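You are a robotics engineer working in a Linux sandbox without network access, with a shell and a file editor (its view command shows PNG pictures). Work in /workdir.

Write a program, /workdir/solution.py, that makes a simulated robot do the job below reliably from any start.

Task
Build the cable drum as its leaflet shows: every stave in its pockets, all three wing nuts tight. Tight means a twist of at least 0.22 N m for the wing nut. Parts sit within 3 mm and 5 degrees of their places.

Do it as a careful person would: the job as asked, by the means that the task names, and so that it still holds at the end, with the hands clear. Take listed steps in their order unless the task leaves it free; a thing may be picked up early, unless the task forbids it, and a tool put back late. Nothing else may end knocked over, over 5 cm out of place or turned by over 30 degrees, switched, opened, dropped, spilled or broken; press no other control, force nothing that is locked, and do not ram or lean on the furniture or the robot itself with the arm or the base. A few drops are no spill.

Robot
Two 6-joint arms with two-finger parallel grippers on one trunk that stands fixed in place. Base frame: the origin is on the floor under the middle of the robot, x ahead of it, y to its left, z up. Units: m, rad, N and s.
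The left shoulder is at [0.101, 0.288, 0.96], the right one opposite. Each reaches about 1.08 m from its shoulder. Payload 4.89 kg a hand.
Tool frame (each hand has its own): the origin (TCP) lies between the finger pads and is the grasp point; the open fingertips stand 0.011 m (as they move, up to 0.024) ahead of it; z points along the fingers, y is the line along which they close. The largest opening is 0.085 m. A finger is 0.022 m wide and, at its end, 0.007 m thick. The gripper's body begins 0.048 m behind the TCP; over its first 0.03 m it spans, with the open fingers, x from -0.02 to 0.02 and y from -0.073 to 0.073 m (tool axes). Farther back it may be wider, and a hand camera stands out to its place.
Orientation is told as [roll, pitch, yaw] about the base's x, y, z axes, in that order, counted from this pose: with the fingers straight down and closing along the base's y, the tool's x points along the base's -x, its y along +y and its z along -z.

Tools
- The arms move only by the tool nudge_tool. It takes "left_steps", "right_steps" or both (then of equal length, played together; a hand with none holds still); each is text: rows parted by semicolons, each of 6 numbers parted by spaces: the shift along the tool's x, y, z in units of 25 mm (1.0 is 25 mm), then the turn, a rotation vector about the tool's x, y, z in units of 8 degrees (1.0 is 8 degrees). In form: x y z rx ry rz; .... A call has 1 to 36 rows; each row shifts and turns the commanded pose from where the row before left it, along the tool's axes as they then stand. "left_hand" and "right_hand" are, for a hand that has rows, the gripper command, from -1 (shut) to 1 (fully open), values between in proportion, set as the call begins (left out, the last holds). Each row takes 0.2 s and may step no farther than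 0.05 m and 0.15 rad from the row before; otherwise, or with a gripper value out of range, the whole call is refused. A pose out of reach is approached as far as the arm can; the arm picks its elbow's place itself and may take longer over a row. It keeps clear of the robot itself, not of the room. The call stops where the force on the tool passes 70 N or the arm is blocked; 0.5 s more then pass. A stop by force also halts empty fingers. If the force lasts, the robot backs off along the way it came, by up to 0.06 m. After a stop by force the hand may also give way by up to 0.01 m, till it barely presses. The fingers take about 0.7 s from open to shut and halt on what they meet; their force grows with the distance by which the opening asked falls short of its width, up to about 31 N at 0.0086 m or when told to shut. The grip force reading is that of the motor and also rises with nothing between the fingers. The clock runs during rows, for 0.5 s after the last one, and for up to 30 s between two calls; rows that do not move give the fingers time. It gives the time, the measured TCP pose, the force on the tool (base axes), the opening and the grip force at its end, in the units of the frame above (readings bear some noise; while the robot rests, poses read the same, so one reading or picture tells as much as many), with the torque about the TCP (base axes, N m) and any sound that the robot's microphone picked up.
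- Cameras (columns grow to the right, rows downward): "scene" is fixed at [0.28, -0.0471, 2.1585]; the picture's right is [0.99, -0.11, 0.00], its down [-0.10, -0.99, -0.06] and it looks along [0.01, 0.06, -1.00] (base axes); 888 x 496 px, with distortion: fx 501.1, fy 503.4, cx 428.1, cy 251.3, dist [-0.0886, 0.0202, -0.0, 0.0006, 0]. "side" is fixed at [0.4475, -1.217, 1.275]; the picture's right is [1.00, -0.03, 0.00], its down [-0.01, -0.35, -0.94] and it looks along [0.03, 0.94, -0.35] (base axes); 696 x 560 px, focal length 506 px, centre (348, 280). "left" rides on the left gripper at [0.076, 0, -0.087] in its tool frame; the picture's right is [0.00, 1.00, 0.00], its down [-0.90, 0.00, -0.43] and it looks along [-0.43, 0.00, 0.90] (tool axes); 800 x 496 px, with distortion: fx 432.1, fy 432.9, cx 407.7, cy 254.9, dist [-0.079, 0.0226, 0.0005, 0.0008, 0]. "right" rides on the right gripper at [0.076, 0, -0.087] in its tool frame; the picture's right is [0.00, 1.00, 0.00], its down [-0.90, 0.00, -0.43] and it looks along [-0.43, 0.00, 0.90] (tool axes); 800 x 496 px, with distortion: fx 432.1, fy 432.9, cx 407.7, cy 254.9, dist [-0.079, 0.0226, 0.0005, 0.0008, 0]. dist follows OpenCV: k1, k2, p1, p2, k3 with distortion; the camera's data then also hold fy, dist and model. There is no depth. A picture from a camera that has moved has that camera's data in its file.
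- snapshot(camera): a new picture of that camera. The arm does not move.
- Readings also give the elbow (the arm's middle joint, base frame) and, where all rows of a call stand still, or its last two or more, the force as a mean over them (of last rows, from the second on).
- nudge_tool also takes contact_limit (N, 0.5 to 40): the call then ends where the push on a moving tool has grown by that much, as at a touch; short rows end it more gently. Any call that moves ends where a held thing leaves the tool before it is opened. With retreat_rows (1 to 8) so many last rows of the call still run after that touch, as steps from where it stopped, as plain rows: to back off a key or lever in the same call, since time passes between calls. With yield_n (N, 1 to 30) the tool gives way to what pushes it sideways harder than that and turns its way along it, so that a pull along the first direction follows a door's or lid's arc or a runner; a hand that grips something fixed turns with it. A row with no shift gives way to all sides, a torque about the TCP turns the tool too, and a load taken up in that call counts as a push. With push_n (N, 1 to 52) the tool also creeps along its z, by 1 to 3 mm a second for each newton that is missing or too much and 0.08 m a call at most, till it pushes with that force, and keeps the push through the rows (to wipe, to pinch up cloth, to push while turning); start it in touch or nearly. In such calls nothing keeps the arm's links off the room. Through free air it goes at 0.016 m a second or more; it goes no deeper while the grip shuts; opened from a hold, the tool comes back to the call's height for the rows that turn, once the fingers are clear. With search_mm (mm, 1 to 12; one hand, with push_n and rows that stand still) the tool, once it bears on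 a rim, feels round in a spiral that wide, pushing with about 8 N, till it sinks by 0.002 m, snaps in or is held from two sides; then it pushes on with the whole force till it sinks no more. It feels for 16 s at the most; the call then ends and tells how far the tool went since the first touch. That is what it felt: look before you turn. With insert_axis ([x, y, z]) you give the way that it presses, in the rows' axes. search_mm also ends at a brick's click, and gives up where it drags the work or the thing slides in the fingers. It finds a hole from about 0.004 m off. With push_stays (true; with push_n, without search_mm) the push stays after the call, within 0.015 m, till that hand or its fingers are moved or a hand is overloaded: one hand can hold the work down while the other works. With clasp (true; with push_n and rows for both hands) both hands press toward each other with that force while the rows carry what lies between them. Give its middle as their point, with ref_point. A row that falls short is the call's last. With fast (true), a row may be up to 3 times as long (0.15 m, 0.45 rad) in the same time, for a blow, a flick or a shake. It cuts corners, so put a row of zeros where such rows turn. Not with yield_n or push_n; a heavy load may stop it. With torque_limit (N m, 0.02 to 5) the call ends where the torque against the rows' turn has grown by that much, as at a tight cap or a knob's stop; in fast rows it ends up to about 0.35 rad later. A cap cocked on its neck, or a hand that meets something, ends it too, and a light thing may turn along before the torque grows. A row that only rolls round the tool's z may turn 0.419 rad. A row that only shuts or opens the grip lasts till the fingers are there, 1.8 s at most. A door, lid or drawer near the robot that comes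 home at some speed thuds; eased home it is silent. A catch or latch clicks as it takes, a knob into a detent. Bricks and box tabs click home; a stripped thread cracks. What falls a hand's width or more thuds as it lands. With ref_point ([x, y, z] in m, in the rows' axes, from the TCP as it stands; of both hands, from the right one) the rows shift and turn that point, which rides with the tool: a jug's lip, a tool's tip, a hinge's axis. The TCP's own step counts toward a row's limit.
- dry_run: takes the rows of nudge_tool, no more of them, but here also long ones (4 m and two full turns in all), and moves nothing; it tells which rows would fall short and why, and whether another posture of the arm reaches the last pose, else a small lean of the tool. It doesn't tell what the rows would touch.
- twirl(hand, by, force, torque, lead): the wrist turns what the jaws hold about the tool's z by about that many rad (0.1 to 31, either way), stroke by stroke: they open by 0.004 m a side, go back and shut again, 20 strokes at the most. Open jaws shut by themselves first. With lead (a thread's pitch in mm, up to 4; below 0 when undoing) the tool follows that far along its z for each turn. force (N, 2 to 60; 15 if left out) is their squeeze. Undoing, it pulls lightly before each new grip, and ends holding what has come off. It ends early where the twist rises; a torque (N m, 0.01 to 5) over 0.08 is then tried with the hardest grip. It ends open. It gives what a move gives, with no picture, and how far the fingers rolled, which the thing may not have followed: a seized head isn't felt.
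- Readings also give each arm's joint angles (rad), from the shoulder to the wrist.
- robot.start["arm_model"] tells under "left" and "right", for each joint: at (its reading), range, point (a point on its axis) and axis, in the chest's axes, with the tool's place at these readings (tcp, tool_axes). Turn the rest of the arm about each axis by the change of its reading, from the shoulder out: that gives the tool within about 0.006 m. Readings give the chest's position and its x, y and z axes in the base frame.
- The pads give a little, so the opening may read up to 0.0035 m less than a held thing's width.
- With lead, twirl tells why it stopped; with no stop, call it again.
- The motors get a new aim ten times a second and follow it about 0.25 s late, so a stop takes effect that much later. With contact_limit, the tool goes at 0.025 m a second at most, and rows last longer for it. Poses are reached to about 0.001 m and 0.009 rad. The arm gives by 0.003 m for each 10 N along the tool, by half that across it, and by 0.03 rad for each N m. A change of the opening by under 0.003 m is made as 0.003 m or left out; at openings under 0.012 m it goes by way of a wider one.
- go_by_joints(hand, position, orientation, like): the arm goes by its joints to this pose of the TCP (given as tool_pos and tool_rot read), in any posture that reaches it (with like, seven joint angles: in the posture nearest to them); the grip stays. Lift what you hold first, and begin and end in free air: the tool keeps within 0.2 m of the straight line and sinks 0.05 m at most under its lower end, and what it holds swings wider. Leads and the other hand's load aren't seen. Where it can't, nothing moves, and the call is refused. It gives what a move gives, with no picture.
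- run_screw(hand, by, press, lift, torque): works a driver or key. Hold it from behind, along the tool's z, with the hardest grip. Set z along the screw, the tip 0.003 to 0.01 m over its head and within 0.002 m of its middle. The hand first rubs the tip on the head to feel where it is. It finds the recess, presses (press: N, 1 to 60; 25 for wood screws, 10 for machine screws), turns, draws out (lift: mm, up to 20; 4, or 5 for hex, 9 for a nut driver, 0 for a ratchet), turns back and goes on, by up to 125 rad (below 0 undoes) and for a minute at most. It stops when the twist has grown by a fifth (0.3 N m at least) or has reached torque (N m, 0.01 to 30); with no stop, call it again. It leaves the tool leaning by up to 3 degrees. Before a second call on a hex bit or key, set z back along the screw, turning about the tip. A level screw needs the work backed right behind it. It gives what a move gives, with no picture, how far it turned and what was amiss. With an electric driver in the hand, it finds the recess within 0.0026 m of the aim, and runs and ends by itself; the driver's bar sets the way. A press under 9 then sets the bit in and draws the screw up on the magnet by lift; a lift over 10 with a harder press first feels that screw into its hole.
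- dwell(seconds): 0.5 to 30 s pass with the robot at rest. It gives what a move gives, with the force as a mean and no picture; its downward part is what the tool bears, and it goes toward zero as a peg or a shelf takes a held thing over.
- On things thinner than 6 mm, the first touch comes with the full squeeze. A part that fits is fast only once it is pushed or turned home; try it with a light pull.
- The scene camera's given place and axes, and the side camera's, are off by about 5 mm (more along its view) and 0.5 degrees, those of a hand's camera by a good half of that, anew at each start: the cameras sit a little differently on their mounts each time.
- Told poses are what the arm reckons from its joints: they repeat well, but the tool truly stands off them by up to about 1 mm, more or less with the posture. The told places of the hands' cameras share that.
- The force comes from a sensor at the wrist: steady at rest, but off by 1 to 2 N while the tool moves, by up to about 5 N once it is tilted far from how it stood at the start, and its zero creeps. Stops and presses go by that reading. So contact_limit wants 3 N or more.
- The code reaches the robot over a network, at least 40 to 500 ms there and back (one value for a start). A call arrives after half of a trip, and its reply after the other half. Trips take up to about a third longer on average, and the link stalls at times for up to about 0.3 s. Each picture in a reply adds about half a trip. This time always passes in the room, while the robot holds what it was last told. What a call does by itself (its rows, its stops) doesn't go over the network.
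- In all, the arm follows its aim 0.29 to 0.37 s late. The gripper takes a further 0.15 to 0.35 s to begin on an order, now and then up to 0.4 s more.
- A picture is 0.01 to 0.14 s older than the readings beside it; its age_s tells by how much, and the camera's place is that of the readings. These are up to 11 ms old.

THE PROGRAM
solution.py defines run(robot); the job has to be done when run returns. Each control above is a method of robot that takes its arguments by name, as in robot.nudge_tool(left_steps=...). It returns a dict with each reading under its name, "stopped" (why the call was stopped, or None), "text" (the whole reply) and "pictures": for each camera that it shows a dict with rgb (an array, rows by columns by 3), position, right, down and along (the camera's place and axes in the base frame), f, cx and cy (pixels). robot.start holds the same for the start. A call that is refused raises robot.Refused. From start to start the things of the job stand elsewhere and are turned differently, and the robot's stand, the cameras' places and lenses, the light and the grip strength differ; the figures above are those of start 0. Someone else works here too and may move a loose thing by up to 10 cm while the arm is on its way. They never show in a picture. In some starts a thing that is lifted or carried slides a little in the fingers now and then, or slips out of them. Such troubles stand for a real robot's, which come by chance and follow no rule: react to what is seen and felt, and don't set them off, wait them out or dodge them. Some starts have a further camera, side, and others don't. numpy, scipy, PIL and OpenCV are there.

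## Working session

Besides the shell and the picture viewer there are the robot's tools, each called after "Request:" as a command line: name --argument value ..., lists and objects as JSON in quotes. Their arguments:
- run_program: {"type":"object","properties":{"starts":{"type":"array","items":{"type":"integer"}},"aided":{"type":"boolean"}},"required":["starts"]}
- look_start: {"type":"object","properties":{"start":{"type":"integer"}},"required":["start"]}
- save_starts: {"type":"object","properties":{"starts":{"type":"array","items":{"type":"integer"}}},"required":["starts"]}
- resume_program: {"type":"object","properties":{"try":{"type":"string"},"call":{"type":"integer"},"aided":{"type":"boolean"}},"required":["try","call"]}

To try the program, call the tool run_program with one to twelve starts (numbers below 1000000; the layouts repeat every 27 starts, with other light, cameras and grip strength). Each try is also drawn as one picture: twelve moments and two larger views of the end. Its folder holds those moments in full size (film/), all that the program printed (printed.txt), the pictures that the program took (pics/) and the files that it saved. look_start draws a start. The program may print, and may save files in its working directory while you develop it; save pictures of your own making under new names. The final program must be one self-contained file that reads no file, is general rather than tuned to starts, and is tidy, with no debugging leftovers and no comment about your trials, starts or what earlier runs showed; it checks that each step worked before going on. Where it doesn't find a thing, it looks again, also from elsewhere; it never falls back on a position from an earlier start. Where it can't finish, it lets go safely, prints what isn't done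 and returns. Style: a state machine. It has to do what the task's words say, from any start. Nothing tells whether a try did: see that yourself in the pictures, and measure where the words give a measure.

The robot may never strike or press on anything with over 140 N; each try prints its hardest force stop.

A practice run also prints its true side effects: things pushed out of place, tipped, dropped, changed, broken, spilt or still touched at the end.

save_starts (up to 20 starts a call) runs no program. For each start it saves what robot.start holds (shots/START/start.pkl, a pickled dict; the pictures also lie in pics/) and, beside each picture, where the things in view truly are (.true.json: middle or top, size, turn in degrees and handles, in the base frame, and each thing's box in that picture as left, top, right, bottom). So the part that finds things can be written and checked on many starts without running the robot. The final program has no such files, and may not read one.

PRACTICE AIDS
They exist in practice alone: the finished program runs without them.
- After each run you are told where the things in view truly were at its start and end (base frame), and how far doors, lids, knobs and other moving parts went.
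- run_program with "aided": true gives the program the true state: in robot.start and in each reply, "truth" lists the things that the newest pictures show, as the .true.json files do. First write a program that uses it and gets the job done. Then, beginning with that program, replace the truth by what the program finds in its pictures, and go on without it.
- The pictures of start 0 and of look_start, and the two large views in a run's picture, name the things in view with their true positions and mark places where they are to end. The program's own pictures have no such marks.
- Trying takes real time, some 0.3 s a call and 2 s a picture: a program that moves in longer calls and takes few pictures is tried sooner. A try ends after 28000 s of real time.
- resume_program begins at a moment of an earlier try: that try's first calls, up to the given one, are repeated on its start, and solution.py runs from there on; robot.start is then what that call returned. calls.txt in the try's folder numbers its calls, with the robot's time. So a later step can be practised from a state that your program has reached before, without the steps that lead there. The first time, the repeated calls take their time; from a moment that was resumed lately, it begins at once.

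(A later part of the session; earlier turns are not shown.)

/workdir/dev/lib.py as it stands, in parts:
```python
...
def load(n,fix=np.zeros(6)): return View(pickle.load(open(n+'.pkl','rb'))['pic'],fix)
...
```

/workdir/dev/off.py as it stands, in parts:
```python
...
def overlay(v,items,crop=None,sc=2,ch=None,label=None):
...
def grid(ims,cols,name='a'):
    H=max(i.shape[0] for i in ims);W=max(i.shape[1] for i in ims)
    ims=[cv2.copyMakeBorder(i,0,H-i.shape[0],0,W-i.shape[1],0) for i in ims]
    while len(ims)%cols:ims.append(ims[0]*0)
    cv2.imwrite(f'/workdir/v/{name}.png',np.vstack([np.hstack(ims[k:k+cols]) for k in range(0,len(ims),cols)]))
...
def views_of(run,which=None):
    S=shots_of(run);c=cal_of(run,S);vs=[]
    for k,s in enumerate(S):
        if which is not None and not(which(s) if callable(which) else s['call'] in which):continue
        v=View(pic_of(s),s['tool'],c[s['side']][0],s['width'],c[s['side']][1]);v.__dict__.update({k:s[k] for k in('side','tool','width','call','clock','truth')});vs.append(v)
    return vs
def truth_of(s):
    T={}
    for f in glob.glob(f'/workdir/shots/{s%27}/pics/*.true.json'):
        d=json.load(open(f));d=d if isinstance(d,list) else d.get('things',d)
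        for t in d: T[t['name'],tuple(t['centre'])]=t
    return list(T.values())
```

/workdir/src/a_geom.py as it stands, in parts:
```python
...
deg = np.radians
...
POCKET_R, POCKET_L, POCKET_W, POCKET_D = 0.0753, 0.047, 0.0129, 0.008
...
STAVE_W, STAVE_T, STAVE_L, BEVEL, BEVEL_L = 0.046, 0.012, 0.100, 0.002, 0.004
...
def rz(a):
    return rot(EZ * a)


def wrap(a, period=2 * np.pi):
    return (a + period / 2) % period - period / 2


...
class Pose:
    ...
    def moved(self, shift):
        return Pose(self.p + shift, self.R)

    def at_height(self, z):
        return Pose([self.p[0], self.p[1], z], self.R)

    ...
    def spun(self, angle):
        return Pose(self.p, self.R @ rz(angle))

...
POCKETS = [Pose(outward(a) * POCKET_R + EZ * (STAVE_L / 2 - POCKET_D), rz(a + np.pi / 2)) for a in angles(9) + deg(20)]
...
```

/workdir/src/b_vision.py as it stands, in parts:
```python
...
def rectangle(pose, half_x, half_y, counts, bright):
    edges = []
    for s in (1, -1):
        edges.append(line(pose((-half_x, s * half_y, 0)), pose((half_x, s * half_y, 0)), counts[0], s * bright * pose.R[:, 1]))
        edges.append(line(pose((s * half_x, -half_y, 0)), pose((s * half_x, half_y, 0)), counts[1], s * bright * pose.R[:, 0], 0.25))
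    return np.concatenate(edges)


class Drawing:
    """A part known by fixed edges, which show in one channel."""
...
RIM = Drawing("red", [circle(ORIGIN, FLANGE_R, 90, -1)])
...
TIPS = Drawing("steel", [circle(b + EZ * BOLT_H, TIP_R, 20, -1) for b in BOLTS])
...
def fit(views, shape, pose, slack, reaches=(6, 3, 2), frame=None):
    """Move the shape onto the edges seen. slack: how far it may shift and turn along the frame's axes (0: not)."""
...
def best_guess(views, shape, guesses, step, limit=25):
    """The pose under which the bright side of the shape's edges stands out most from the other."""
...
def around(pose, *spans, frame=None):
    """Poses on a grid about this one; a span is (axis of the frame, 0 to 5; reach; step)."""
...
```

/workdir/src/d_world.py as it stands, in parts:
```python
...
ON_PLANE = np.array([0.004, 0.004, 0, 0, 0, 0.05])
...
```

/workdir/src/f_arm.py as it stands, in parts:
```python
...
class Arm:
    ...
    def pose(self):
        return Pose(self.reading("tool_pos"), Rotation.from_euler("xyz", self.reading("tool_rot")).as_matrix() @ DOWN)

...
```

View /workdir/runs/010_start1/film.png

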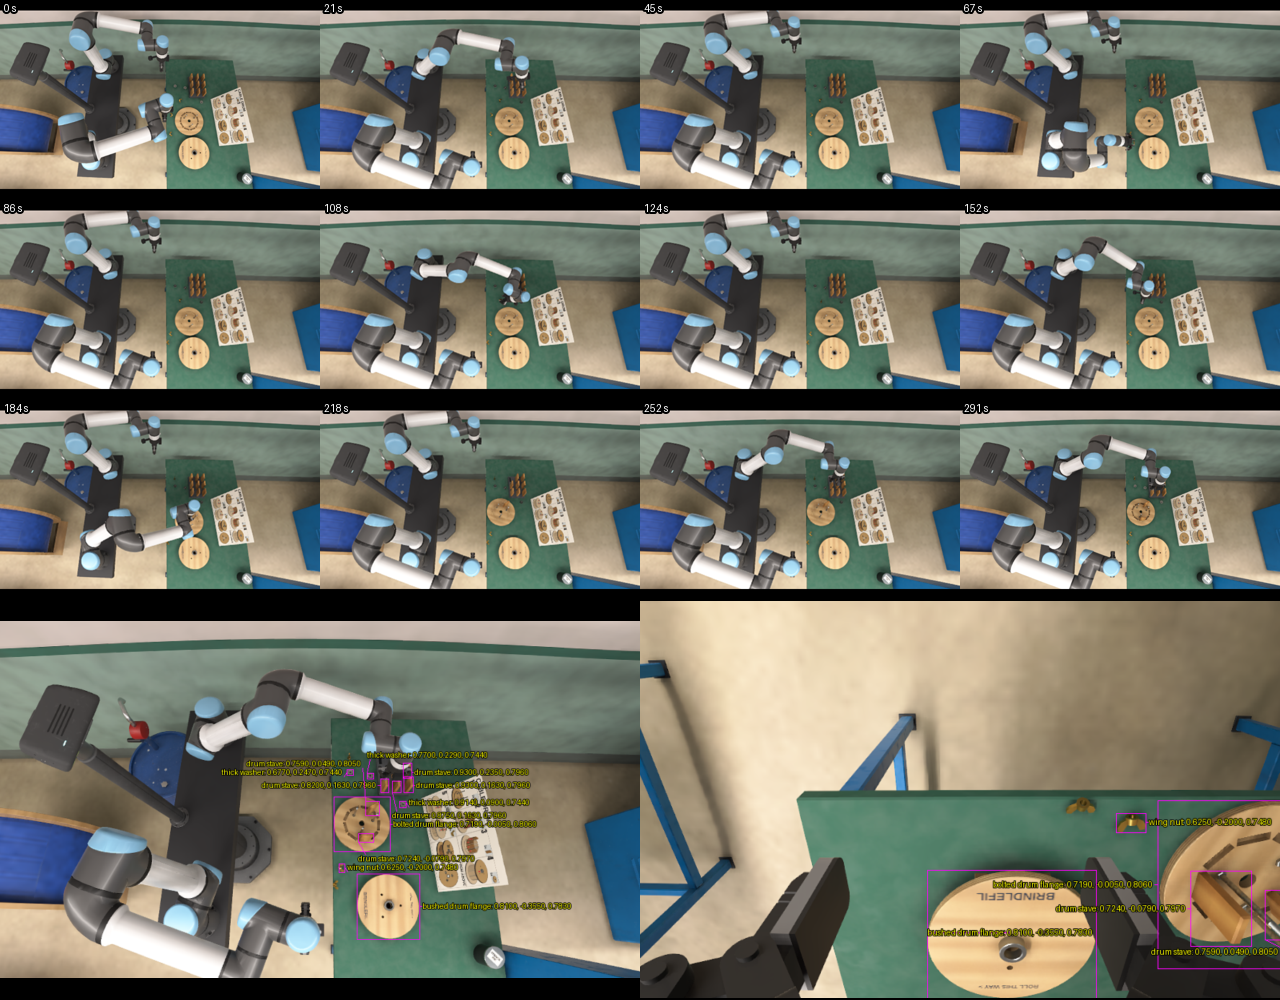

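```bash
cd /workdir && cat > dev/calls.py <<'E'
import sys,pickle,numpy as np
def readlog(run):
    out=[];f=open(f'/workdir/runs/{run}/log.pkl','rb')
    while True:
        try: out.append(pickle.load(f))
        except Exception: return out
L=readlog(sys.argv[1]);rng=[]
for a in sys.argv[2:]:
    if a=='-t':continue
    p=a.split('-');rng+=range(int(p[0]),int(p[-1])+1)
for i in rng:
    if i>=len(L):break
    n,k,r=L[i]
    if n=='snapshot': print(i,'snap',k['camera']);continue
    h='left' if 'left_steps' in k or k.get('hand')=='left' else 'right'
    rows=k.get(h+'_steps','').count(';')+1
    print(i,h[0],f'r{rows}',{a.replace(h+'_',''):round(b,2) if isinstance(b,float) else b for a,b in k.items() if 'steps' not in a},'t',r['clock'],(np.array(r[h+'_tool_pos'])*1000).round(1).tolist(),np.degrees(r[h+'_tool_rot']).round(1).tolist(),'F',r[h+'_contact_force'],'T',r[h+'_wrist_torque'],'w',r[h+'_width'],r[h+'_finger_force'],r['stopped'] or '',r.get('sound') or r.get('sounds') or '')
    if '-t' in sys.argv: print(r['text'])
E
python3 dev/calls.py 010_start1 23-29 50-53 98-102; python3 dev/calls.py 010_start1 28 101 -t | cut -c1-900; sed -n 1,5p runs/010_start1/calls.txt | cut -c1-200
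```

```text
23 r r11 {'contact_limit': 6} t 54.8 [621.7, -33.8, 764.1] [-0.2, 50.0, -177.2] F [0.4, 0.2, 1.1] T [-0.03, 0.17, 0.02] w 0.0505 0.0  
24 r r2 {} t 56.0 [621.1, -33.9, 763.4] [-0.2, 50.0, -176.7] F [-0.3, 0.0, 2.0] T [-0.03, 0.2, 0.04] w 0.0505 0.0  
25 r r1 {'hand': -1.0} t 58.0 [621.1, -33.7, 763.4] [0.5, 50.0, -176.2] F [-0.1, -0.1, 1.4] T [-0.01, 0.17, 0.05] w 0.038 37.2  
26 r r5 {} t 59.9 [620.9, -34.0, 808.5] [0.5, 50.0, -176.2] F [0.1, -0.2, 1.2] T [0.01, 0.18, 0.04] w 0.038 36.9  
27 r r32 {} t 67.1 [631.2, -272.6, 808.6] [0.2, -39.8, 0.1] F [-0.1, 0.0, 1.6] T [0.0, 0.18, 0.03] w 0.038 37.0  
28 r r4 {} t 68.3 [629.6, -271.4, 775.8] [0.2, -40.2, 0.0] F [-0.7, -0.2, 2.2] T [0.0, 0.13, 0.05] w 0.0 26.7 stopped in row 4 (right hand): the held thing left the tool; the commanded pose is now the measured one 
29 r r1 {'hand': -0.72} t 69.7 [629.5, -271.4, 775.5] [0.2, -40.3, 0.1] F [-0.4, -0.2, 2.2] T [0.01, 0.17, 0.06] w 0.012 0.1  
50 l r10 {'contact_limit': 6} t 111.2 [725.7, 98.8, 765.7] [0.3, -30.0, 149.0] F [0.7, 0.5, 0.6] T [-0.07, 0.04, 0.06] w 0.05 0.1  
51 l r1 {'hand': -1.0} t 113.4 [725.8, 99.1, 766.1] [0.3, -30.0, 149.0] F [1.1, 0.0, 1.3] T [-0.03, 0.05, 0.05] w 0.038 37.0  
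52 l r5 {} t 115.2 [725.7, 98.8, 811.3] [0.3, -30.0, 149.0] F [0.6, 0.5, 0.0] T [-0.07, 0.09, 0.06] w 0.0 25.1 stopped in row 5 (left hand): the held thing left the tool; the commanded pose is now the measured one 
53 l r1 {'hand': -0.72} t 116.6 [725.7, 98.8, 811.3] [0.3, -30.0, 149.0] F [0.6, 0.6, 0.0] T [-0.08, 0.07, 0.06] w 0.012 0.0  
98 l r11 {'contact_limit': 6} t 205.8 [820.1, 305.3, 845.2] [0.0, 0.0, -89.9] F [-0.3, -0.3, 0.3] T [0.02, -0.03, -0.02] w 0.03 0.1  
99 l r1 {'hand': -1.0} t 207.4 [820.3, 306.1, 845.2] [-0.3, -0.3, -89.9] F [-0.2, -0.9, 0.2] T [0.12, -0.03, -0.02] w 0.012 36.4  
100 l r5 {} t 209.2 [820.2, 306.1, 890.9] [-0.3, -0.3, -89.9] F [-0.2, -0.6, -0.9] T [0.07, -0.02, -0.01] w 0.012 36.8  
101 l r17 {} t 212.8 [736.9, -28.2, 985.7] [0.1, 0.0, -164.6] F [0.0, -0.1, 0.1] T [-0.02, 0.02, -0.03] w 0.0 27.5 stopped in row 14 (left hand): the held thing left the tool; the commanded pose is now the measured one 
102 l r23 {} t 218.2 [479.1, 419.8, 1060.6] [0.1, -0.1, -0.1] F [0.7, -0.7, 0.2] T [0.1, 0.09, -0.02] w 0.0 27.8  
28 r r4 {} t 68.3 [629.6, -271.4, 775.8] [0.2, -40.2, 0.0] F [-0.7, -0.2, 2.2] T [0.0, 0.13, 0.05] w 0.0 26.7 stopped in row 4 (right hand): the held thing left the tool; the commanded pose is now the measured one 
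clock: 68.3
left_tool_pos: [0.4801, 0.4209, 1.0583]
left_tool_rot: [-0.002, -0.002, -0.003]
left_contact_force: [0.1, -0.2, -0.2]
left_wrist_torque: [0.03, 0.03, -0.03]
left_width: 0.0195
left_finger_force: 0.0
left_joint angles: [-0.328, -0.206, 0.0, 1.97, 1.766, 1.569, -0.332]
left_elbow: [-0.0201, 0.3851, 1.3758]
right_tool_pos: [0.6296, -0.2714, 0.7758]
right_tool_rot: [0.004, -0.702, 0.0]
right_contact_force: [-0.7, -0.2, 2.2]
right_wrist_torque: [0.0, 0.13, 0.05]
right_width: 0.0
right_finger_force: 26.7
right_joint angles: [0.033, 0.709, 0.0, 2.267, 3.677, 1.588, 0.024]
right_elbow: [0.336, -0.4042, 1.283]
right joints allow a turn about the tool's z of: [2.967, -2.967]
chest position: [-0.0002, 0.0002, 0.9601]
chest axes: [[1.0, 0.0, 0.0], [0.0, 1.0, 0.0], [0.0, 0.0, 1.0]]
stopped in row 4 (right hand): the held thing left the tool; the commanded pose is now the measured one
101 l r17 {} t 212.8 [736.9, -28.2, 985.7] [0.1, 0.0, -164.6] F [0.0, -0.1, 0.1] T [-0.02, 0.02, -0.03] w 0.0 27.5 stopped in row 14 (left hand): the held thing left the tool; the commanded pose is now the measured one 
clock: 212.8
left_tool_pos: [0.7369, -0.0282, 0.9857]
left_tool_rot: [0.002, 0.0, -2.873]
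left_contact_force: [0.0, -0.1, 0.1]
left_wrist_torque: [-0.02, 0.02, -0.03]
left_width: 0.0
left_finger_force: 27.5
left_joint angles: [0.419, 0.813, 0.0, 0.819, 1.634, 1.569, -2.454]
left_elbow: [0.3389, 0.2879, 1.2521]
right_tool_pos: [0.4802, -0.421, 1.0601]
right_tool_rot: [-0.002, 0.002, 0.0]
right_contact_force: [-0.1, -0.2, -0.1]
right_wrist_torque: [0.04, -0.02, -0.01]
right_width: 0.034
right_finger_force: 0.1
right_joint angles: [-0.325, -0.204, 0.0, 1.963, 1.759, 1.573, -0.326]
right_elbow: [-0.019, -0.386, 1.376]
left joints allow a turn about the tool's z of: [0.524, -5.411]
chest position: [-0.0001, -0.0, 0.9601]
chest axes: [[1.0, -0.0001, 0.0], [0.0001, 1.0, 0.0002], [0.0, -0.0002, 1.0]]
heard: thud
stopped in row 14 (left hand): the held thing left the tool; the commanded pose is now the measured one
1 2.4 s nudge_tool
2 4.8 s nudge_tool
3 5.0 s snapshot
4 7.1 s nudge_tool
5 7.2 s snapshot
```

```bash
cd /workdir && cut -c1-170 runs/010_start6/debug.txt | grep -v "^        " | sed -n 1,135p
```

```text
     [16] drum [881.9 -52.1 755.2] [ 0.   0.  29.4]
     [16] z 740.2 
     [18] feel True off [-0.6 -0.   9.4] F [0.4, 0.2, 1.5] w 0.0205 load 
     [19] drum [882.1 -52.2 754.6] [ 0.   0.  29.4]
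     [19] z 739.6 
[19] STAGE t 39.6 real 87 left washer [679.4  21.7 739.6] grasp [679.4  21.7 765. ] [180.   0. 180.] goal [648.  256.  739.6] [ 0.   0.  22.5]
     [21] track refit d [-0.2 -0.3  0. ] ang 0.0 sup 0.97 39
     [21] refit washer moved [-0.2 -0.3  0. ] to [679.3  21.4 739.6] [0. 0. 0.]
     [22] feel False off [ 0.8  0.  -0.1] F [0.3, -0.5, 0.7] w 0.0403 load 
     [28] feel True off [ 1.  -0.2  2.7] F [0.2, -0.3, 1.2] w 0.0277 load [648.9 255.9 739.3]
[31] STAGE t 68.8 real 142 right nut [692.1 -66.4 747.6] grasp [698.7 -42.7 764.1] [-180.   -50.  -105.6] goal [ 656.  -250.   739.6] [ 0.  0. 90.]
     [34] track refit d [-0.7 -0.2  0. ] ang 0.6 sup 0.86 65
     [34] refit nut moved [-0.7 -1.2  0. ] to [691.4 -67.6 747.6] [ 90.    0.  163.9]
     [35] feel False off [0.1 0.1 0.1] F [0.3, -0.1, 0.4] w 0.0502 load 
     [41] feel True off [0.5 0.5 2.9] F [-0.8, -0.1, 0.4] w 0.038 load [ 656.5 -249.6  739.6]
[44] STAGE t 100.0 real 204 left nut [760.8 124.8 747.6] grasp [738.7 113.8 764.1] [180.  -50.   26.5] goal [720.  240.  739.6] [0. 0. 0.]
     [47] track refit d [ 0.4 -0.5  0. ] ang 0.0 sup 0.88 68
     [47] refit nut moved [ 0.4 -0.5  0. ] to [761.2 124.3 747.6] [ 90.    0.  -63.5]
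     [48] feel False off [-0.4 -0.3  0.1] F [-1.8, 0.6, -1.6] w 0.0505 load 
     [53] feel True off [ 0.2 -0.4  3.3] F [1.8, 2.2, 2.0] w 0.038 load [720.2 239.6 739.9]
[56] STAGE t 131.6 real 264 left washer [689.1 123.8 739.6] grasp [689.1 123.8 765. ] [180.   0. 180.] goal [682.  324.  739.6] [ 0.   0.  22.5]
     [58] track refit d [ 0.1 -0.1  0. ] ang 0.0 sup 1.00 40
     [58] refit washer moved [ 0.1 -0.1  0. ] to [689.3 123.7 739.6] [0. 0. 0.]
     [59] feel False off [ 0.   0.3 -0.8] F [0.2, 0.1, 1.1] w 0.0403 load 
     [64] feel True off [0.  0.3 2.9] F [0.0, 0.3, 1.0] w 0.0281 load [682.1 324.4 739.5]
[67] MOVE_BASE t 156.7 real 313
     [70] drum [882.3 -51.5 754.6] [ 0.   0.  29.4]
     [71] feel False off [0.3 0.7 0.2] F [-0.1, -0.1, -0.6] w 0.0337 load 
     [78] drum [727.1  10.3 754.6] [ 0.   0.  44.2]
[78] SET_STAVE t 181.8 real 359 left stave [820.2 307.  795.6] grasp [820.2 307.  845.6] [180.    0.   89.8]
     [81] track refit d [-0.3  1.9  0. ] ang 0.1 sup 0.88 70
     [81] refit stave moved [-0.3 -1.1  0. ] to [819.9 305.9 795.6] [ 0.   0.  89.9]
     [82] feel False off [-0.2  0.2 -0.1] F [-0.4, 0.2, 0.5] w 0.03 load 
     [89] track check_load d [ 0.9 -0.2  0.9] ang 0.5 sup 0.89 48
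     [89] held [ 0.9  0.1 49.1] [179.9   0.5   0. ]
     [89] drum [727.    9.5 754.6] [ 0.  0. 44.]
     [92] feel True off [-0.2 -0.2  5.2] F [-1.0, 0.3, 0.5] w 0.0119 load [719.  -65.4 797.8]
[94] SET_STAVE t 215.2 real 426 left stave [819.9 235.  795.6] grasp [819.9 235.  845.6] [180.    0.   89.8]
     [96] track refit d [0.1 1.9 0. ] ang 0.1 sup 0.82 66
     [96] refit stave moved [ 0.1 -1.1  0. ] to [820.1 233.9 795.6] [ 0.   0.  89.9]
     [97] feel False off [-0.2  0.4  0.4] F [-0.2, 0.2, 0.8] w 0.03 load 
     [101] track check_load d [0.6 0.5 0.7] ang 0.4 sup 0.88 46
     [101] held [ 0.3 -0.1 49.7] [-180.     0.4    0. ]
     [101] drum [727.1   9.9 754.6] [ 0.   0.  44.1]
     [103] feel False off [0.5 0.9 4.6] F [-2.1, 0.1, 7.4] w 0.0119 load [770.  -51.7 797.2]
     [108] feel True off [-0.8 -0.  10.1] F [-2.3, -0.6, 1.2] w 0.0119 load [770.5 -52.7 802.7]
     [113] feel True off [-1.  -0.6  4.7] F [-0.5, -0.1, 1.7] w 0.0119 load [769.5 -51.4 797.3]
[115] SET_STAVE t 253.5 real 508 left stave [819.7 163.  795.6] grasp [819.7 163.  845.6] [180.    0.   89.8]
     [117] track refit d [0.4 0.9 0. ] ang 0.1 sup 0.80 64
     [117] refit stave moved [ 0.4 -0.1  0. ] to [820.1 162.9 795.6] [ 0.  0. 90.]
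     [118] feel False off [ 0.5 -0.   1. ] F [-0.3, 0.4, 0.7] w 0.03 load 
     [122] track check_load d [-0.1 -0.2  0.7] ang 0.3 sup 0.92 48
     [122] held [-0.3 -0.1 50.3] [-179.9    0.3    0. ]
     [122] drum [726.6  10.  754.6] [ 0.   0.  44.1]
     [127] feel True off [-0.4 -0.5  4.8] F [-0.4, 0.1, 1.3] w 0.0119 load [799.  -11.1 797.4]
[129] SET_STAVE t 279.2 real 562 left stave [875.2 306.9 795.6] grasp [875.2 306.9 845.6] [180.    0.   89.8]
     [131] track refit d [-0.   0.9  0. ] ang 0.0 sup 0.72 58
     [131] refit stave moved [-0.  -1.1  0. ] to [875.2 305.8 795.6] [ 0.   0.  89.8]
     [132] feel False off [ 0.3  0.3 -0.4] F [-0.5, -0.2, 0.6] w 0.03 load 
     [136] track check_load d [-0.5  1.   0.6] ang 0.4 sup 0.85 45
     [136] held [ 0.6 -0.1 49.1] [-179.9    0.3   -0. ]
     [136] drum [726.8  10.2 754.6] [ 0.   0.  44.2]
     [138] feel True off [-0.1 -0.4  4.6] F [-0.1, 0.0, 1.3] w 0.0119 load [795.1  40.7 797.2]
[140] SET_STAVE t 302.5 real 610 left stave [874.9 234.9 795.6] grasp [874.9 234.9 845.6] [180.    0.   89.8]
     [142] track refit d [-0.   1.4  0. ] ang 0.0 sup 0.84 67
     [142] refit stave moved [-0.  -0.6  0. ] to [874.9 234.3 795.6] [ 0.   0.  89.9]
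     [143] feel False off [ 0.5 -0.2  0.6] F [-0.6, -0.1, 0.4] w 0.03 load 
     [147] track check_load d [-0.4  0.2  0.7] ang 0.3 sup 0.87 45
     [147] held [ 0.6 -0.  50. ] [-179.9    0.3    0. ]
     [147] drum [726.9   9.4 754.6] [ 0.   0.  44.2]
     [152] feel True off [-0.   0.2  4.7] F [-0.4, 0.0, 1.1] w 0.0119 load [759.7  77.4 797.4]
[154] SET_STAVE t 329.0 real 665 left stave [874.7 162.9 795.6] grasp [874.7 162.9 845.6] [180.    0.   89.8]
     [156] track refit d [0.4 0.3 0. ] ang 0.2 sup 0.78 62
     [156] refit stave moved [ 0.4 -0.7  0. ] to [875.2 162.2 795.6] [ 0.   0.  90.1]
     [157] feel False off [ 0.2 -0.1  0.5] F [-0.3, -0.5, 0.9] w 0.03 load 
     [161] track check_load d [-0.3 -0.2  0.5] ang 0.2 sup 0.81 43
     [161] held [ 0.2 -0.1 50. ] [-179.9    0.2    0. ]
     [161] drum [726.9   9.9 754.6] [ 0.   0.  44.1]
     [164] feel True off [-0.1 -0.1  4.6] F [-0.4, 0.0, 1.0] w 0.0119 load [708.6  82.6 797.3]
[166] SET_STAVE t 354.3 real 723 left stave [930.2 306.7 795.6] grasp [930.2 306.7 845.6] [180.    0.  -90.2]
     [168] track refit d [-0.2 -0.2  0. ] ang 0.2 sup 0.86 69
     [168] refit stave moved [-0.2  0.8  0. ] to [930.  307.5 795.6] [ 0.  0. 90.]
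     [169] feel False off [ 0.1 -0.1 -0.6] F [0.0, -0.2, 0.9] w 0.03 load 
     [173] track check_load d [-0.7 -0.8  0.9] ang 0.5 sup 0.83 45
     [173] held [ 1.   0.1 48.4] [-180.    -0.4 -179.9]
     [173] drum [727.1   9.3 754.6] [ 0.  0. 44.]
     [176] feel True off [-0.2  0.3  5.1] F [-0.1, -0.4, 2.1] w 0.0119 load [666.2  53.7 797.7]
[178] SET_STAVE t 379.0 real 782 left stave [929.9 234.7 795.6] grasp [929.9 234.7 845.6] [180.    0.  -90.2]
     [180] track refit d [-0.  -0.7  0. ] ang 0.2 sup 0.94 75
     [180] refit stave moved [-0.   1.3  0. ] to [929.9 236.  795.6] [ 0.  0. 90.]
     [181] feel False off [ 0.5 -0.5 -0.5] F [-0.4, -0.7, 0.7] w 0.03 load 
     [186] track check_load d [ 0.3 -1.7  0.8] ang 0.5 sup 0.85 46
     [186] held [ 1.8 -0.2 48.6] [179.9  -0.5 180. ]
     [186] drum [726.9   9.8 754.6] [ 0.  0. 44.]
     [188] feel True off [ 0.3 -0.7  5.2] F [-0.2, -0.2, 0.2] w 0.0119 load [652.1   3.9 797.8]
[190] SET_STAVE t 403.2 real 837 left stave [929.7 162.7 795.6] grasp [929.7 162.7 845.6] [180.    0.  -90.2]
     [192] track refit d [ 0.4 -0.   0. ] ang 0.7 sup 0.95 75
     [192] refit stave moved [0.4 1.  0. ] to [930.1 163.7 795.6] [ 0.   0.  90.5]
     [193] feel False off [ 0.3 -0.4  0.3] F [-0.6, -0.4, 0.7] w 0.03 load 
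     [197] track check_load d [ 0.8 -0.8  0.8] ang 0.4 sup 0.88 46
     [197] held [ 0.7 -0.  49.5] [-180.    -0.4 -180. ]
     [197] drum [727.5  10.1 754.6] [ 0.   0.  44.6]
     [200] feel True off [-0.5  0.2  4.9] F [-0.3, -0.7, 1.3] w 0.0119 load [673.6 -42.5 797.5]
[202] SET_COVER t 427.3 real 891 right cover [ 810.7 -354.9  782.2] grasp [ 810.7 -354.9  807.8] [180.   0. 180.]
     [205] drum [727.1  10.4 754.6] [ 0.   0.  42.4]
     [207] track refit d [ 1.  -0.2  0. ] ang 0.1 sup 0.88 100
     [207] refit cover moved [-0.  -0.2  0. ] to [ 810.7 -355.1  782.2] [0.  0.  0.2]
     [208] feel False off [ 0.2  0.5 -0.3] F [0.2, -0.1, 0.3] w 0.0604 load 
     [212] track check_load d [ 0.2  0.1 -0.2] ang 0.1 sup 1.00 79
     [212] held [ 0.  -0.  25.6] [-179.9    0.1  179.9]
     [214] feel False off [0.3 0.1 3.2] F [-0.2, 1.0, 2.9] w 0.0399 load [727.5  10.4 852.8]
     [217] feel True off [ 0.3  0.5 36.2] F [-0.4, 0.0, -2.2] w 0.0399 load [729.2  11.  885.8]
     [222] feel False off [ 0.1 -0.7  3.5] F [-1.0, -1.2, 2.0] w 0.0399 load [728.1  11.2 853.1]
     [227] feel False off [ 1.2 -0.5  3.5] F [-0.2, -1.1, 3.4] w 0.0399 load [727.5  11.4 853.1]
     [230] feel True off [ 0.1  0.3 35.4] F [0.4, 0.3, -5.3] w 0.0399 load [725.6  10.7 885. ]
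     [234] feel True off [-0.  -0.4 36.3] F [0.4, 0.9, -1.9] w 0.0399 load [726.3   8.6 885.9]
     [237] feel True off [ 0.6  1.6 16.7] F [1.3, 3.0, -2.0] w 0.0399 load [728.6  10.7 866.3]
     [240] feel True off [-0.2 -0.2 36.1] F [-0.8, 0.3, -1.9] w 0.0399 load [730.2  10.2 885.7]
     [243] feel True off [-0.3  0.4 36.2] F [0.3, -0.1, -2.4] w 0.0399 load [729.7  12.5 885.8]
     [246] feel True off [ 0.4 -0.1 36.1] F [0.4, 0.5, -3.1] w 0.0399 load [729.3  13.5 885.7]
     [251] feel True off [-0.2  0.3 36.1] F [0.6, 0.2, -2.3] w 0.0399 load [726.9  14.1 885.7]
     [254] feel True off [ 0.3 -0.6 36.1] F [-0.5, -0.2, -2.7] w 0.0399 load [725.7  12.8 885.7]
     [257] feel True off [ 0.1  0.1 36. ] F [0.1, -0.5, -2.7] w 0.0399 load [724.2  12.2 885.6]
     [260] feel True off [-0.1 -0.  36. ] F [-0.2, 0.8, -1.9] w 0.0399 load [723.6  10.4 885.6]
     [263] feel True off [-0.  -0.4 36.2] F [0.3, 0.8, -3.0] w 0.0399 load [724.1   8.3 885.8]
     [266] feel True off [-0.2  0.1 36. ] F [0.8, 0.2, -3.0] w 0.0399 load [725.2   7.6 885.6]
     [270] feel True off [ 0.7 -0.1 36. ] F [0.6, 0.0, -2.7] w 0.0399 load [727.8   6.9 885.6]
     [273] feel True off [ 0.9 -0.1 36. ] F [0.4, 0.5, -2.4] w 0.0399 load [729.7   7.4 885.6]
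     [276] feel True off [-0.1  0.1 35.8] F [-0.6, 0.5, -2.9] w 0.0399 load [730.    8.9 885.4]
!! [277] SET_COVER: the cover does not go into its place
[277] RECOVER t 557.9 real 1201
     [281] feel True off [-0.  -0.6  2.1] F [-0.4, 0.2, -1.2] w 0.0399 load [ 810.6 -355.7  781.3]
     [301] drum [726.3   8.7 754.6] [ 0.   0.  41.5]
     [301] z 739.6 
[301] SET_COVER t 600.1 real 1284 right cover [ 810.1 -355.8  782.4] grasp [ 810.1 -355.8  808. ] [180.   0. 180.]
```

```bash
cd /workdir && cat > /tmp/a1.py <<'E'
exec(open('/workdir/dev/off.py').read())
ims=[]
for run,calls in(('010_start2',(166,)),('010_start6',(205,212)),('010_start9',(154,))):
    for v in views_of(run,calls):
        t=[t for t in v.truth if 'bolted' in t['name']][0];print(t)
        b=Pose([*t['centre'][:2],0.755],rz(deg(t['yaw']+90)))
        ims.append(overlay(v,[(TIPS,b),(RIM,b)],sc=1,label=run))
grid(ims,2)
E
python3 /tmp/a1.py
```

```text
{'name': 'bolted drum flange', 'centre': [0.721, -0.005, 0.806], 'size': [0.25, 0.25, 0.132], 'yaw': 59.0, 'tilt': 0, 'foot_top_z': [0.74, 0.872]}
{'name': 'bolted drum flange', 'centre': [0.727, 0.01, 0.806], 'size': [0.25, 0.25, 0.132], 'yaw': -166.0, 'tilt': 0, 'foot_top_z': [0.74, 0.872]}
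{'name': 'bolted drum flange', 'centre': [0.727, 0.01, 0.806], 'size': [0.25, 0.25, 0.132], 'yaw': -166.0, 'tilt': 0, 'foot_top_z': [0.74, 0.872]}
{'name': 'bolted drum flange', 'centre': [0.718, -0.001, 0.806], 'size': [0.25, 0.25, 0.132], 'yaw': 101.0, 'tilt': 0, 'foot_top_z': [0.74, 0.872]}
```

View /workdir/v/a.png

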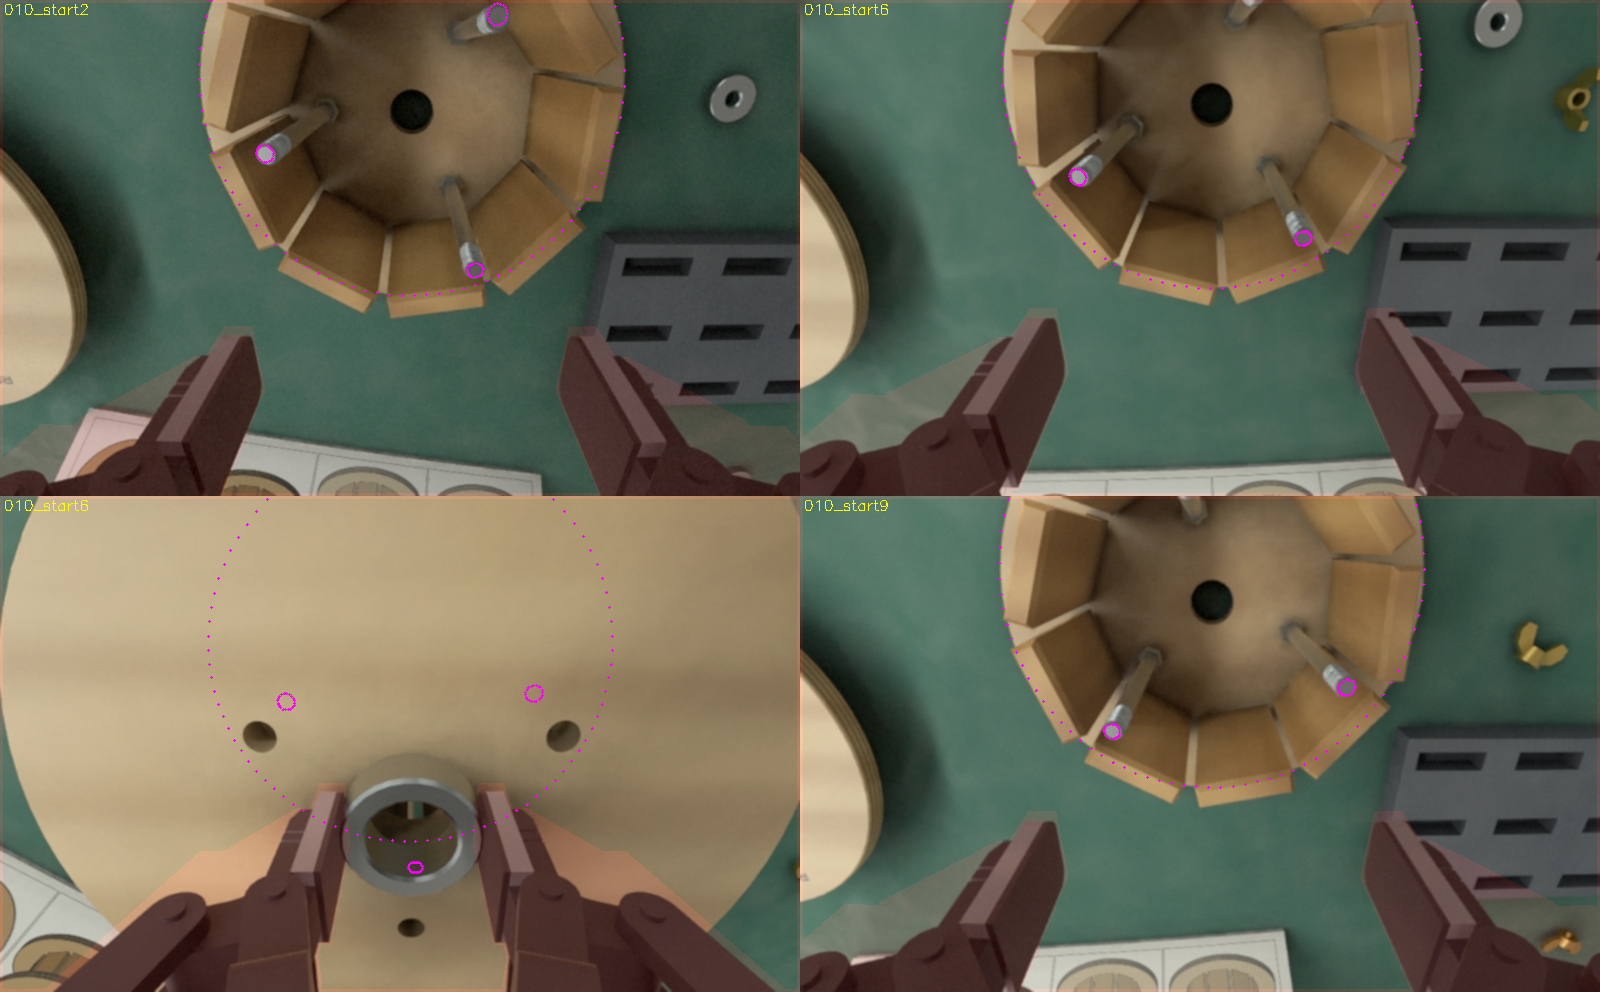

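```bash
cd /workdir && grep -h "drum" runs/010_start2/debug.txt | cut -c1-100 | sed -n '3,16p'; echo; grep -h "drum" runs/010_start9/debug.txt | cut -c1-100 | sed -n '3,16p'; grep -h "SET_COVER t" runs/010_start[29]/debug.txt | cut -c1-60; grep -h "feel False.*load \[\|feel True.*load \[" runs/010_start[29]/debug.txt | cut -c1-120
cat > /tmp/a2.py <<'E'
exec(open('/workdir/dev/off.py').read())
TOPS=np.concatenate([rectangle(p.at_height(STAVE_L-POCKET_D),STAVE_W/2-BEVEL,STAVE_T/2-BEVEL,(8,2),-1) for p in POCKETS])
for run,cs in(('010_start2',[(166,),range(167,184),(186,)]),('010_start6',[(205,),range(282,302),(304,)]),('010_start9',[(154,),range(155,172),(174,)])):
  for calls in cs:
    vs=views_of(run,calls);t=[t for t in truth_of(1) if 0] or [t for v in vs for t in v.truth if 'bolted' in t['name']];t=t[0]
    b=Pose([*t['centre'][:2],0.7546],rz(deg(t['yaw']+90)));print(run,len(vs),t['centre'],wrap(t['yaw']+90,120))
    for name,sh in(('tips',TIPS),('tops red',Drawing('red',[TOPS])),('tops col',Drawing('colour',[TOPS]))):
        o=[]
        for d in((0.003,0.002,0.03),(-0.002,0.003,-0.04)):
            g=b.moved([d[0],d[1],0]).spun(d[2])
            g=best_guess(vs,TIPS,around(g,(0,0.005,0.001),(1,0.005,0.001),(5,deg(4),deg(1))),0.0008)
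            f=fit(vs,sh,g,ON_PLANE,(3,2));o.append(f'{(f.pose.p[:2]*1000).round(1)} {wrap(np.degrees(f.pose.yaw),120):.1f} s{f.support:.2f} {f.count}')
        print('    ',name,*o)
E
python3 /tmp/a2.py
```

```text
     [21] drum [792.4 -54.7 754.2] [ 0.   0.  44.3]
     [27] drum [722.1  -4.5 754.2] [ 0.   0.  28.7]
     [37] drum [721.5  -5.5 754.2] [ 0.   0.  28.6]
     [62] drum [721.4  -4.9 754.2] [ 0.   0.  28.6]
     [79] drum [721.2  -5.2 754.2] [ 0.   0.  28.5]
     [96] drum [721.2  -5.  754.2] [ 0.   0.  28.7]
     [110] drum [721.   -4.2 754.2] [ 0.   0.  28.5]
     [122] drum [720.8  -4.7 754.2] [ 0.   0.  28.5]
     [134] drum [720.6  -4.9 754.2] [ 0.   0.  28.4]
     [146] drum [721.2  -5.1 754.2] [ 0.   0.  28.3]
     [159] drum [720.8  -4.7 754.2] [ 0.   0.  28.3]
     [183] drum [720.6  -4.6 754.2] [ 0.   0.  29.1]
     [201] drum [720.9  -4.5 754.2] [ 0.   0.  28.3]
     [221] drum [721.1  -4.6 754.2] [ 0.   0.  28.2]

     [32] drum [748.1 -79.9 754.2] [ 0.   0.  56.4]
     [38] drum [718.4  -0.9 754.2] [ 0.   0.  71.1]
     [47] drum [718.5  -1.6 754.2] [ 0.  0. 71.]
     [60] drum [718.1  -1.2 754.2] [ 0.  0. 71.]
     [73] drum [718.   -1.7 754.2] [ 0.  0. 71.]
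     [85] drum [718.4  -1.3 754.2] [ 0.   0.  71.1]
     [96] drum [718.2  -1.7 754.2] [ 0.  0. 71.]
     [108] drum [718.8  -1.4 754.2] [ 0.  0. 71.]
     [119] drum [718.8  -1.2 754.2] [ 0.  0. 71.]
     [133] drum [718.7  -1.1 754.2] [ 0.  0. 71.]
     [145] drum [718.2  -1.1 754.2] [ 0.   0.  71.3]
     [171] drum [717.9  -1.4 754.2] [ 0.   0.  72.3]
     [189] drum [718.1  -1.  754.2] [ 0.   0.  72.3]
     [209] drum [717.7  -1.3 754.2] [ 0.   0.  71.8]
[163] SET_COVER t 335.1 real 707 right cover [ 809.7 -355.3 
[183] SET_COVER t 372.8 real 794 right cover [ 809.7 -355.3 
[201] SET_COVER t 406.6 real 866 right cover [ 810.4 -355.6 
[221] SET_COVER t 447.5 real 951 right cover [ 809.9 -355.5 
[151] SET_COVER t 343.7 real 709 right cover [ 809.5 -355.  
[171] SET_COVER t 385.3 real 801 right cover [ 809.7 -355.8 
[189] SET_COVER t 421.9 real 874 right cover [ 809.7 -355.2 
[209] SET_COVER t 466.3 real 965 right cover [ 809.7 -355.4 
     [41] feel False off [0.5 0.6 3. ] F [1.8, 2.3, 5.6] w 0.0121 load [745.8 -76.2 795.2]
     [46] feel True off [-0.2  0.  10.7] F [0.3, 0.1, 1.2] w 0.0121 load [747.8 -77.  802.9]
     [49] feel False off [-0.8 -0.4  2.9] F [-1.1, 0.0, 5.7] w 0.0121 load [745.5 -75.5 795.1]
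     [53] feel True off [ 0.5 -0.9  5. ] F [0.4, -0.2, 1.3] w 0.0121 load [745.1 -75.8 797.2]
     [65] feel False off [-0.4 -0.1  3.3] F [-0.5, 0.5, 5.9] w 0.0121 load [785.5 -44.2 795.5]
     [68] feel True off [-0.6 -0.3  3.4] F [-0.4, 0.1, 1.7] w 0.0121 load [786.7 -44.3 795.6]
     [81] feel False off [0.1 0.2 3.2] F [-0.6, 0.8, 6.5] w 0.0121 load [795.5   6.  795.4]
     [84] feel True off [ 0.1 -0.2 11.4] F [0.6, 0.1, 1.3] w 0.0121 load [797.9   5.8 803.6]
     [87] feel True off [-0.7 -0.3  4.3] F [0.1, -0.3, 0.0] w 0.0121 load [795.8   7.1 796.5]
     [98] feel True off [-0.1  0.2  7. ] F [-0.6, 0.7, 0.5] w 0.0121 load [770.7  51.9 799.2]
     [113] feel True off [-0.6 -0.3  3.3] F [0.3, -0.2, 1.3] w 0.0121 load [722.3  70.8 795.5]
     [125] feel True off [-0.1 -0.3  3.5] F [0.1, -0.1, 1.6] w 0.0121 load [673.8  53.9 795.7]
     [137] feel True off [-0.5 -0.8  3.6] F [0.6, -0.3, 1.7] w 0.0121 load [646.4   9.6 795.8]
     [149] feel True off [0.4 0.1 3.5] F [0.4, 0.4, 1.3] w 0.0121 load [655.4 -40.8 795.7]
     [161] feel True off [0.3 0.1 3.2] F [0.7, -0.1, 1.5] w 0.0121 load [693.2 -74.3 795.4]
     [26] feel True off [0.1 0.1 2.8] F [0.2, -0.5, 0.4] w 0.027 load [650.2 251.8 739. ]
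     [50] feel True off [0.6 0.3 4.4] F [0.0, -0.6, 0.5] w 0.0122 load [694.5 -72.7 796.6]
     [64] feel True off [ 0.5 -0.4  4.9] F [-0.5, -0.1, 0.7] w 0.0122 load [745.5 -71.8 797.1]
     [76] feel True off [0.2 0.8 4.4] F [-0.1, 0.4, 0.6] w 0.0122 load [783.9 -37.3 796.7]
     [87] feel True off [-0.  -0.2  4.1] F [-0.2, 0.0, 0.5] w 0.0122 load [792.4  12.9 796.3]
     [98] feel True off [0.1 0.3 4.4] F [0.1, 0.1, 0.9] w 0.0122 load [765.6  56.9 796.7]
     [110] feel True off [-0.5 -0.6  5. ] F [-1.2, 0.1, 1.9] w 0.0122 load [717.1  73.3 797.2]
     [124] feel True off [-0.4 -0.3  4.9] F [-0.3, 0.5, 0.8] w 0.0122 load [669.1  55.3 797.1]
     [136] feel True off [ 0.1 -0.5  4.9] F [-0.1, -0.9, 0.9] w 0.0122 load [644.6  10.3 797.1]
     [149] feel True off [-0.2  0.1  7.4] F [0.0, 0.0, -1.1] w 0.0122 load [653.5 -39.9 799.6]
010_start2 1 [0.721, -0.005, 0.806] 29.0
     tips [721.8  -4.7] 28.7 s0.80 48 [721.8  -4.7] 28.7 s0.80 48
     tops red [722.   -4.4] 28.7 s0.59 77 [722.   -4.4] 28.7 s0.59 77
     tops col [722.   -4.3] 28.6 s0.56 74 [722.   -4.3] 28.6 s0.56 74
010_start2 8 [0.721, -0.005, 0.806] 29.0
     tips [721.2  -3.8] 28.4 s0.53 96 [721.1  -3.8] 28.4 s0.53 95
     tops red [721.2  -3.2] 28.5 s0.39 213 [721.1  -3.2] 28.4 s0.40 215
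     tops col [721.3  -3.3] 28.6 s0.46 251 [721.3  -3.4] 28.4 s0.46 248
010_start2 1 [0.721, -0.005, 0.806] 29.0
     tips [721.9  -4.4] 28.7 s0.88 53 [721.9  -4.5] 28.7 s0.87 52
     tops red [722.1  -4.1] 28.7 s0.61 80 [722.1  -4.1] 28.7 s0.60 79
     tops col [722.1  -4. ] 28.7 s0.68 89 [722.1  -4. ] 28.7 s0.68 89
010_start6 1 [0.727, 0.01, 0.806] 44.0
     tips [727.   10.4] 44.2 s0.85 34 [727.   10.4] 44.2 s0.85 34
     tops red [726.8  10.4] 44.2 s0.48 60 [726.8  10.4] 44.2 s0.51 64
     tops col [726.8  10.3] 44.2 s0.60 75 [726.8  10.3] 44.2 s0.60 75
010_start6 8 [0.727, 0.009, 0.806] 44.0
     tips [726.9   8.6] 43.9 s0.59 106 [726.9   8.6] 43.9 s0.59 106
     tops red [727.    8.9] 43.9 s0.53 289 [727.    8.9] 43.9 s0.53 285
     tops col [727.    8.9] 44.0 s0.57 310 [727.    8.9] 44.0 s0.58 312
010_start6 1 [0.727, 0.009, 0.806] 44.0
     tips [727.2   9.2] 44.0 s0.85 34 [727.2   9.2] 44.0 s0.82 33
     tops red [727.2   9.3] 43.9 s0.60 75 [727.2   9.3] 43.9 s0.61 77
     tops col [727.2   9.2] 43.9 s0.67 85 [727.2   9.2] 43.9 s0.70 88
010_start9 1 [0.718, -0.001, 0.806] -49.0
     tips [718.4  -0.5] -49.0 s0.80 32 [718.4  -0.5] -49.1 s0.78 31
     tops red [718.5  -0.8] -49.0 s0.60 77 [718.5  -0.8] -49.0 s0.60 77
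     tops col [718.5  -0.9] -49.0 s0.67 86 [718.5  -0.9] -49.0 s0.67 86
010_start9 8 [0.718, -0.001, 0.806] -49.0
     tips [718.4  -1.2] -49.0 s0.70 119 [718.4  -1.2] -49.0 s0.70 119
     tops red [718.5  -1.3] -49.1 s0.57 285 [718.5  -1.3] -49.1 s0.57 283
     tops col [718.5  -1.3] -49.1 s0.62 310 [718.5  -1.3] -49.1 s0.63 312
010_start9 1 [0.718, -0.001, 0.806] -49.0
     tips [718.   -0.6] -48.9 s0.90 36 [718.   -0.6] -48.9 s0.93 37
     tops red [718.   -0.9] -48.9 s0.57 74 [718.   -0.9] -48.9 s0.58 75
     tops col [718.  -1.] -48.9 s0.63 81 [718.  -1.] -48.9 s0.64 82
```

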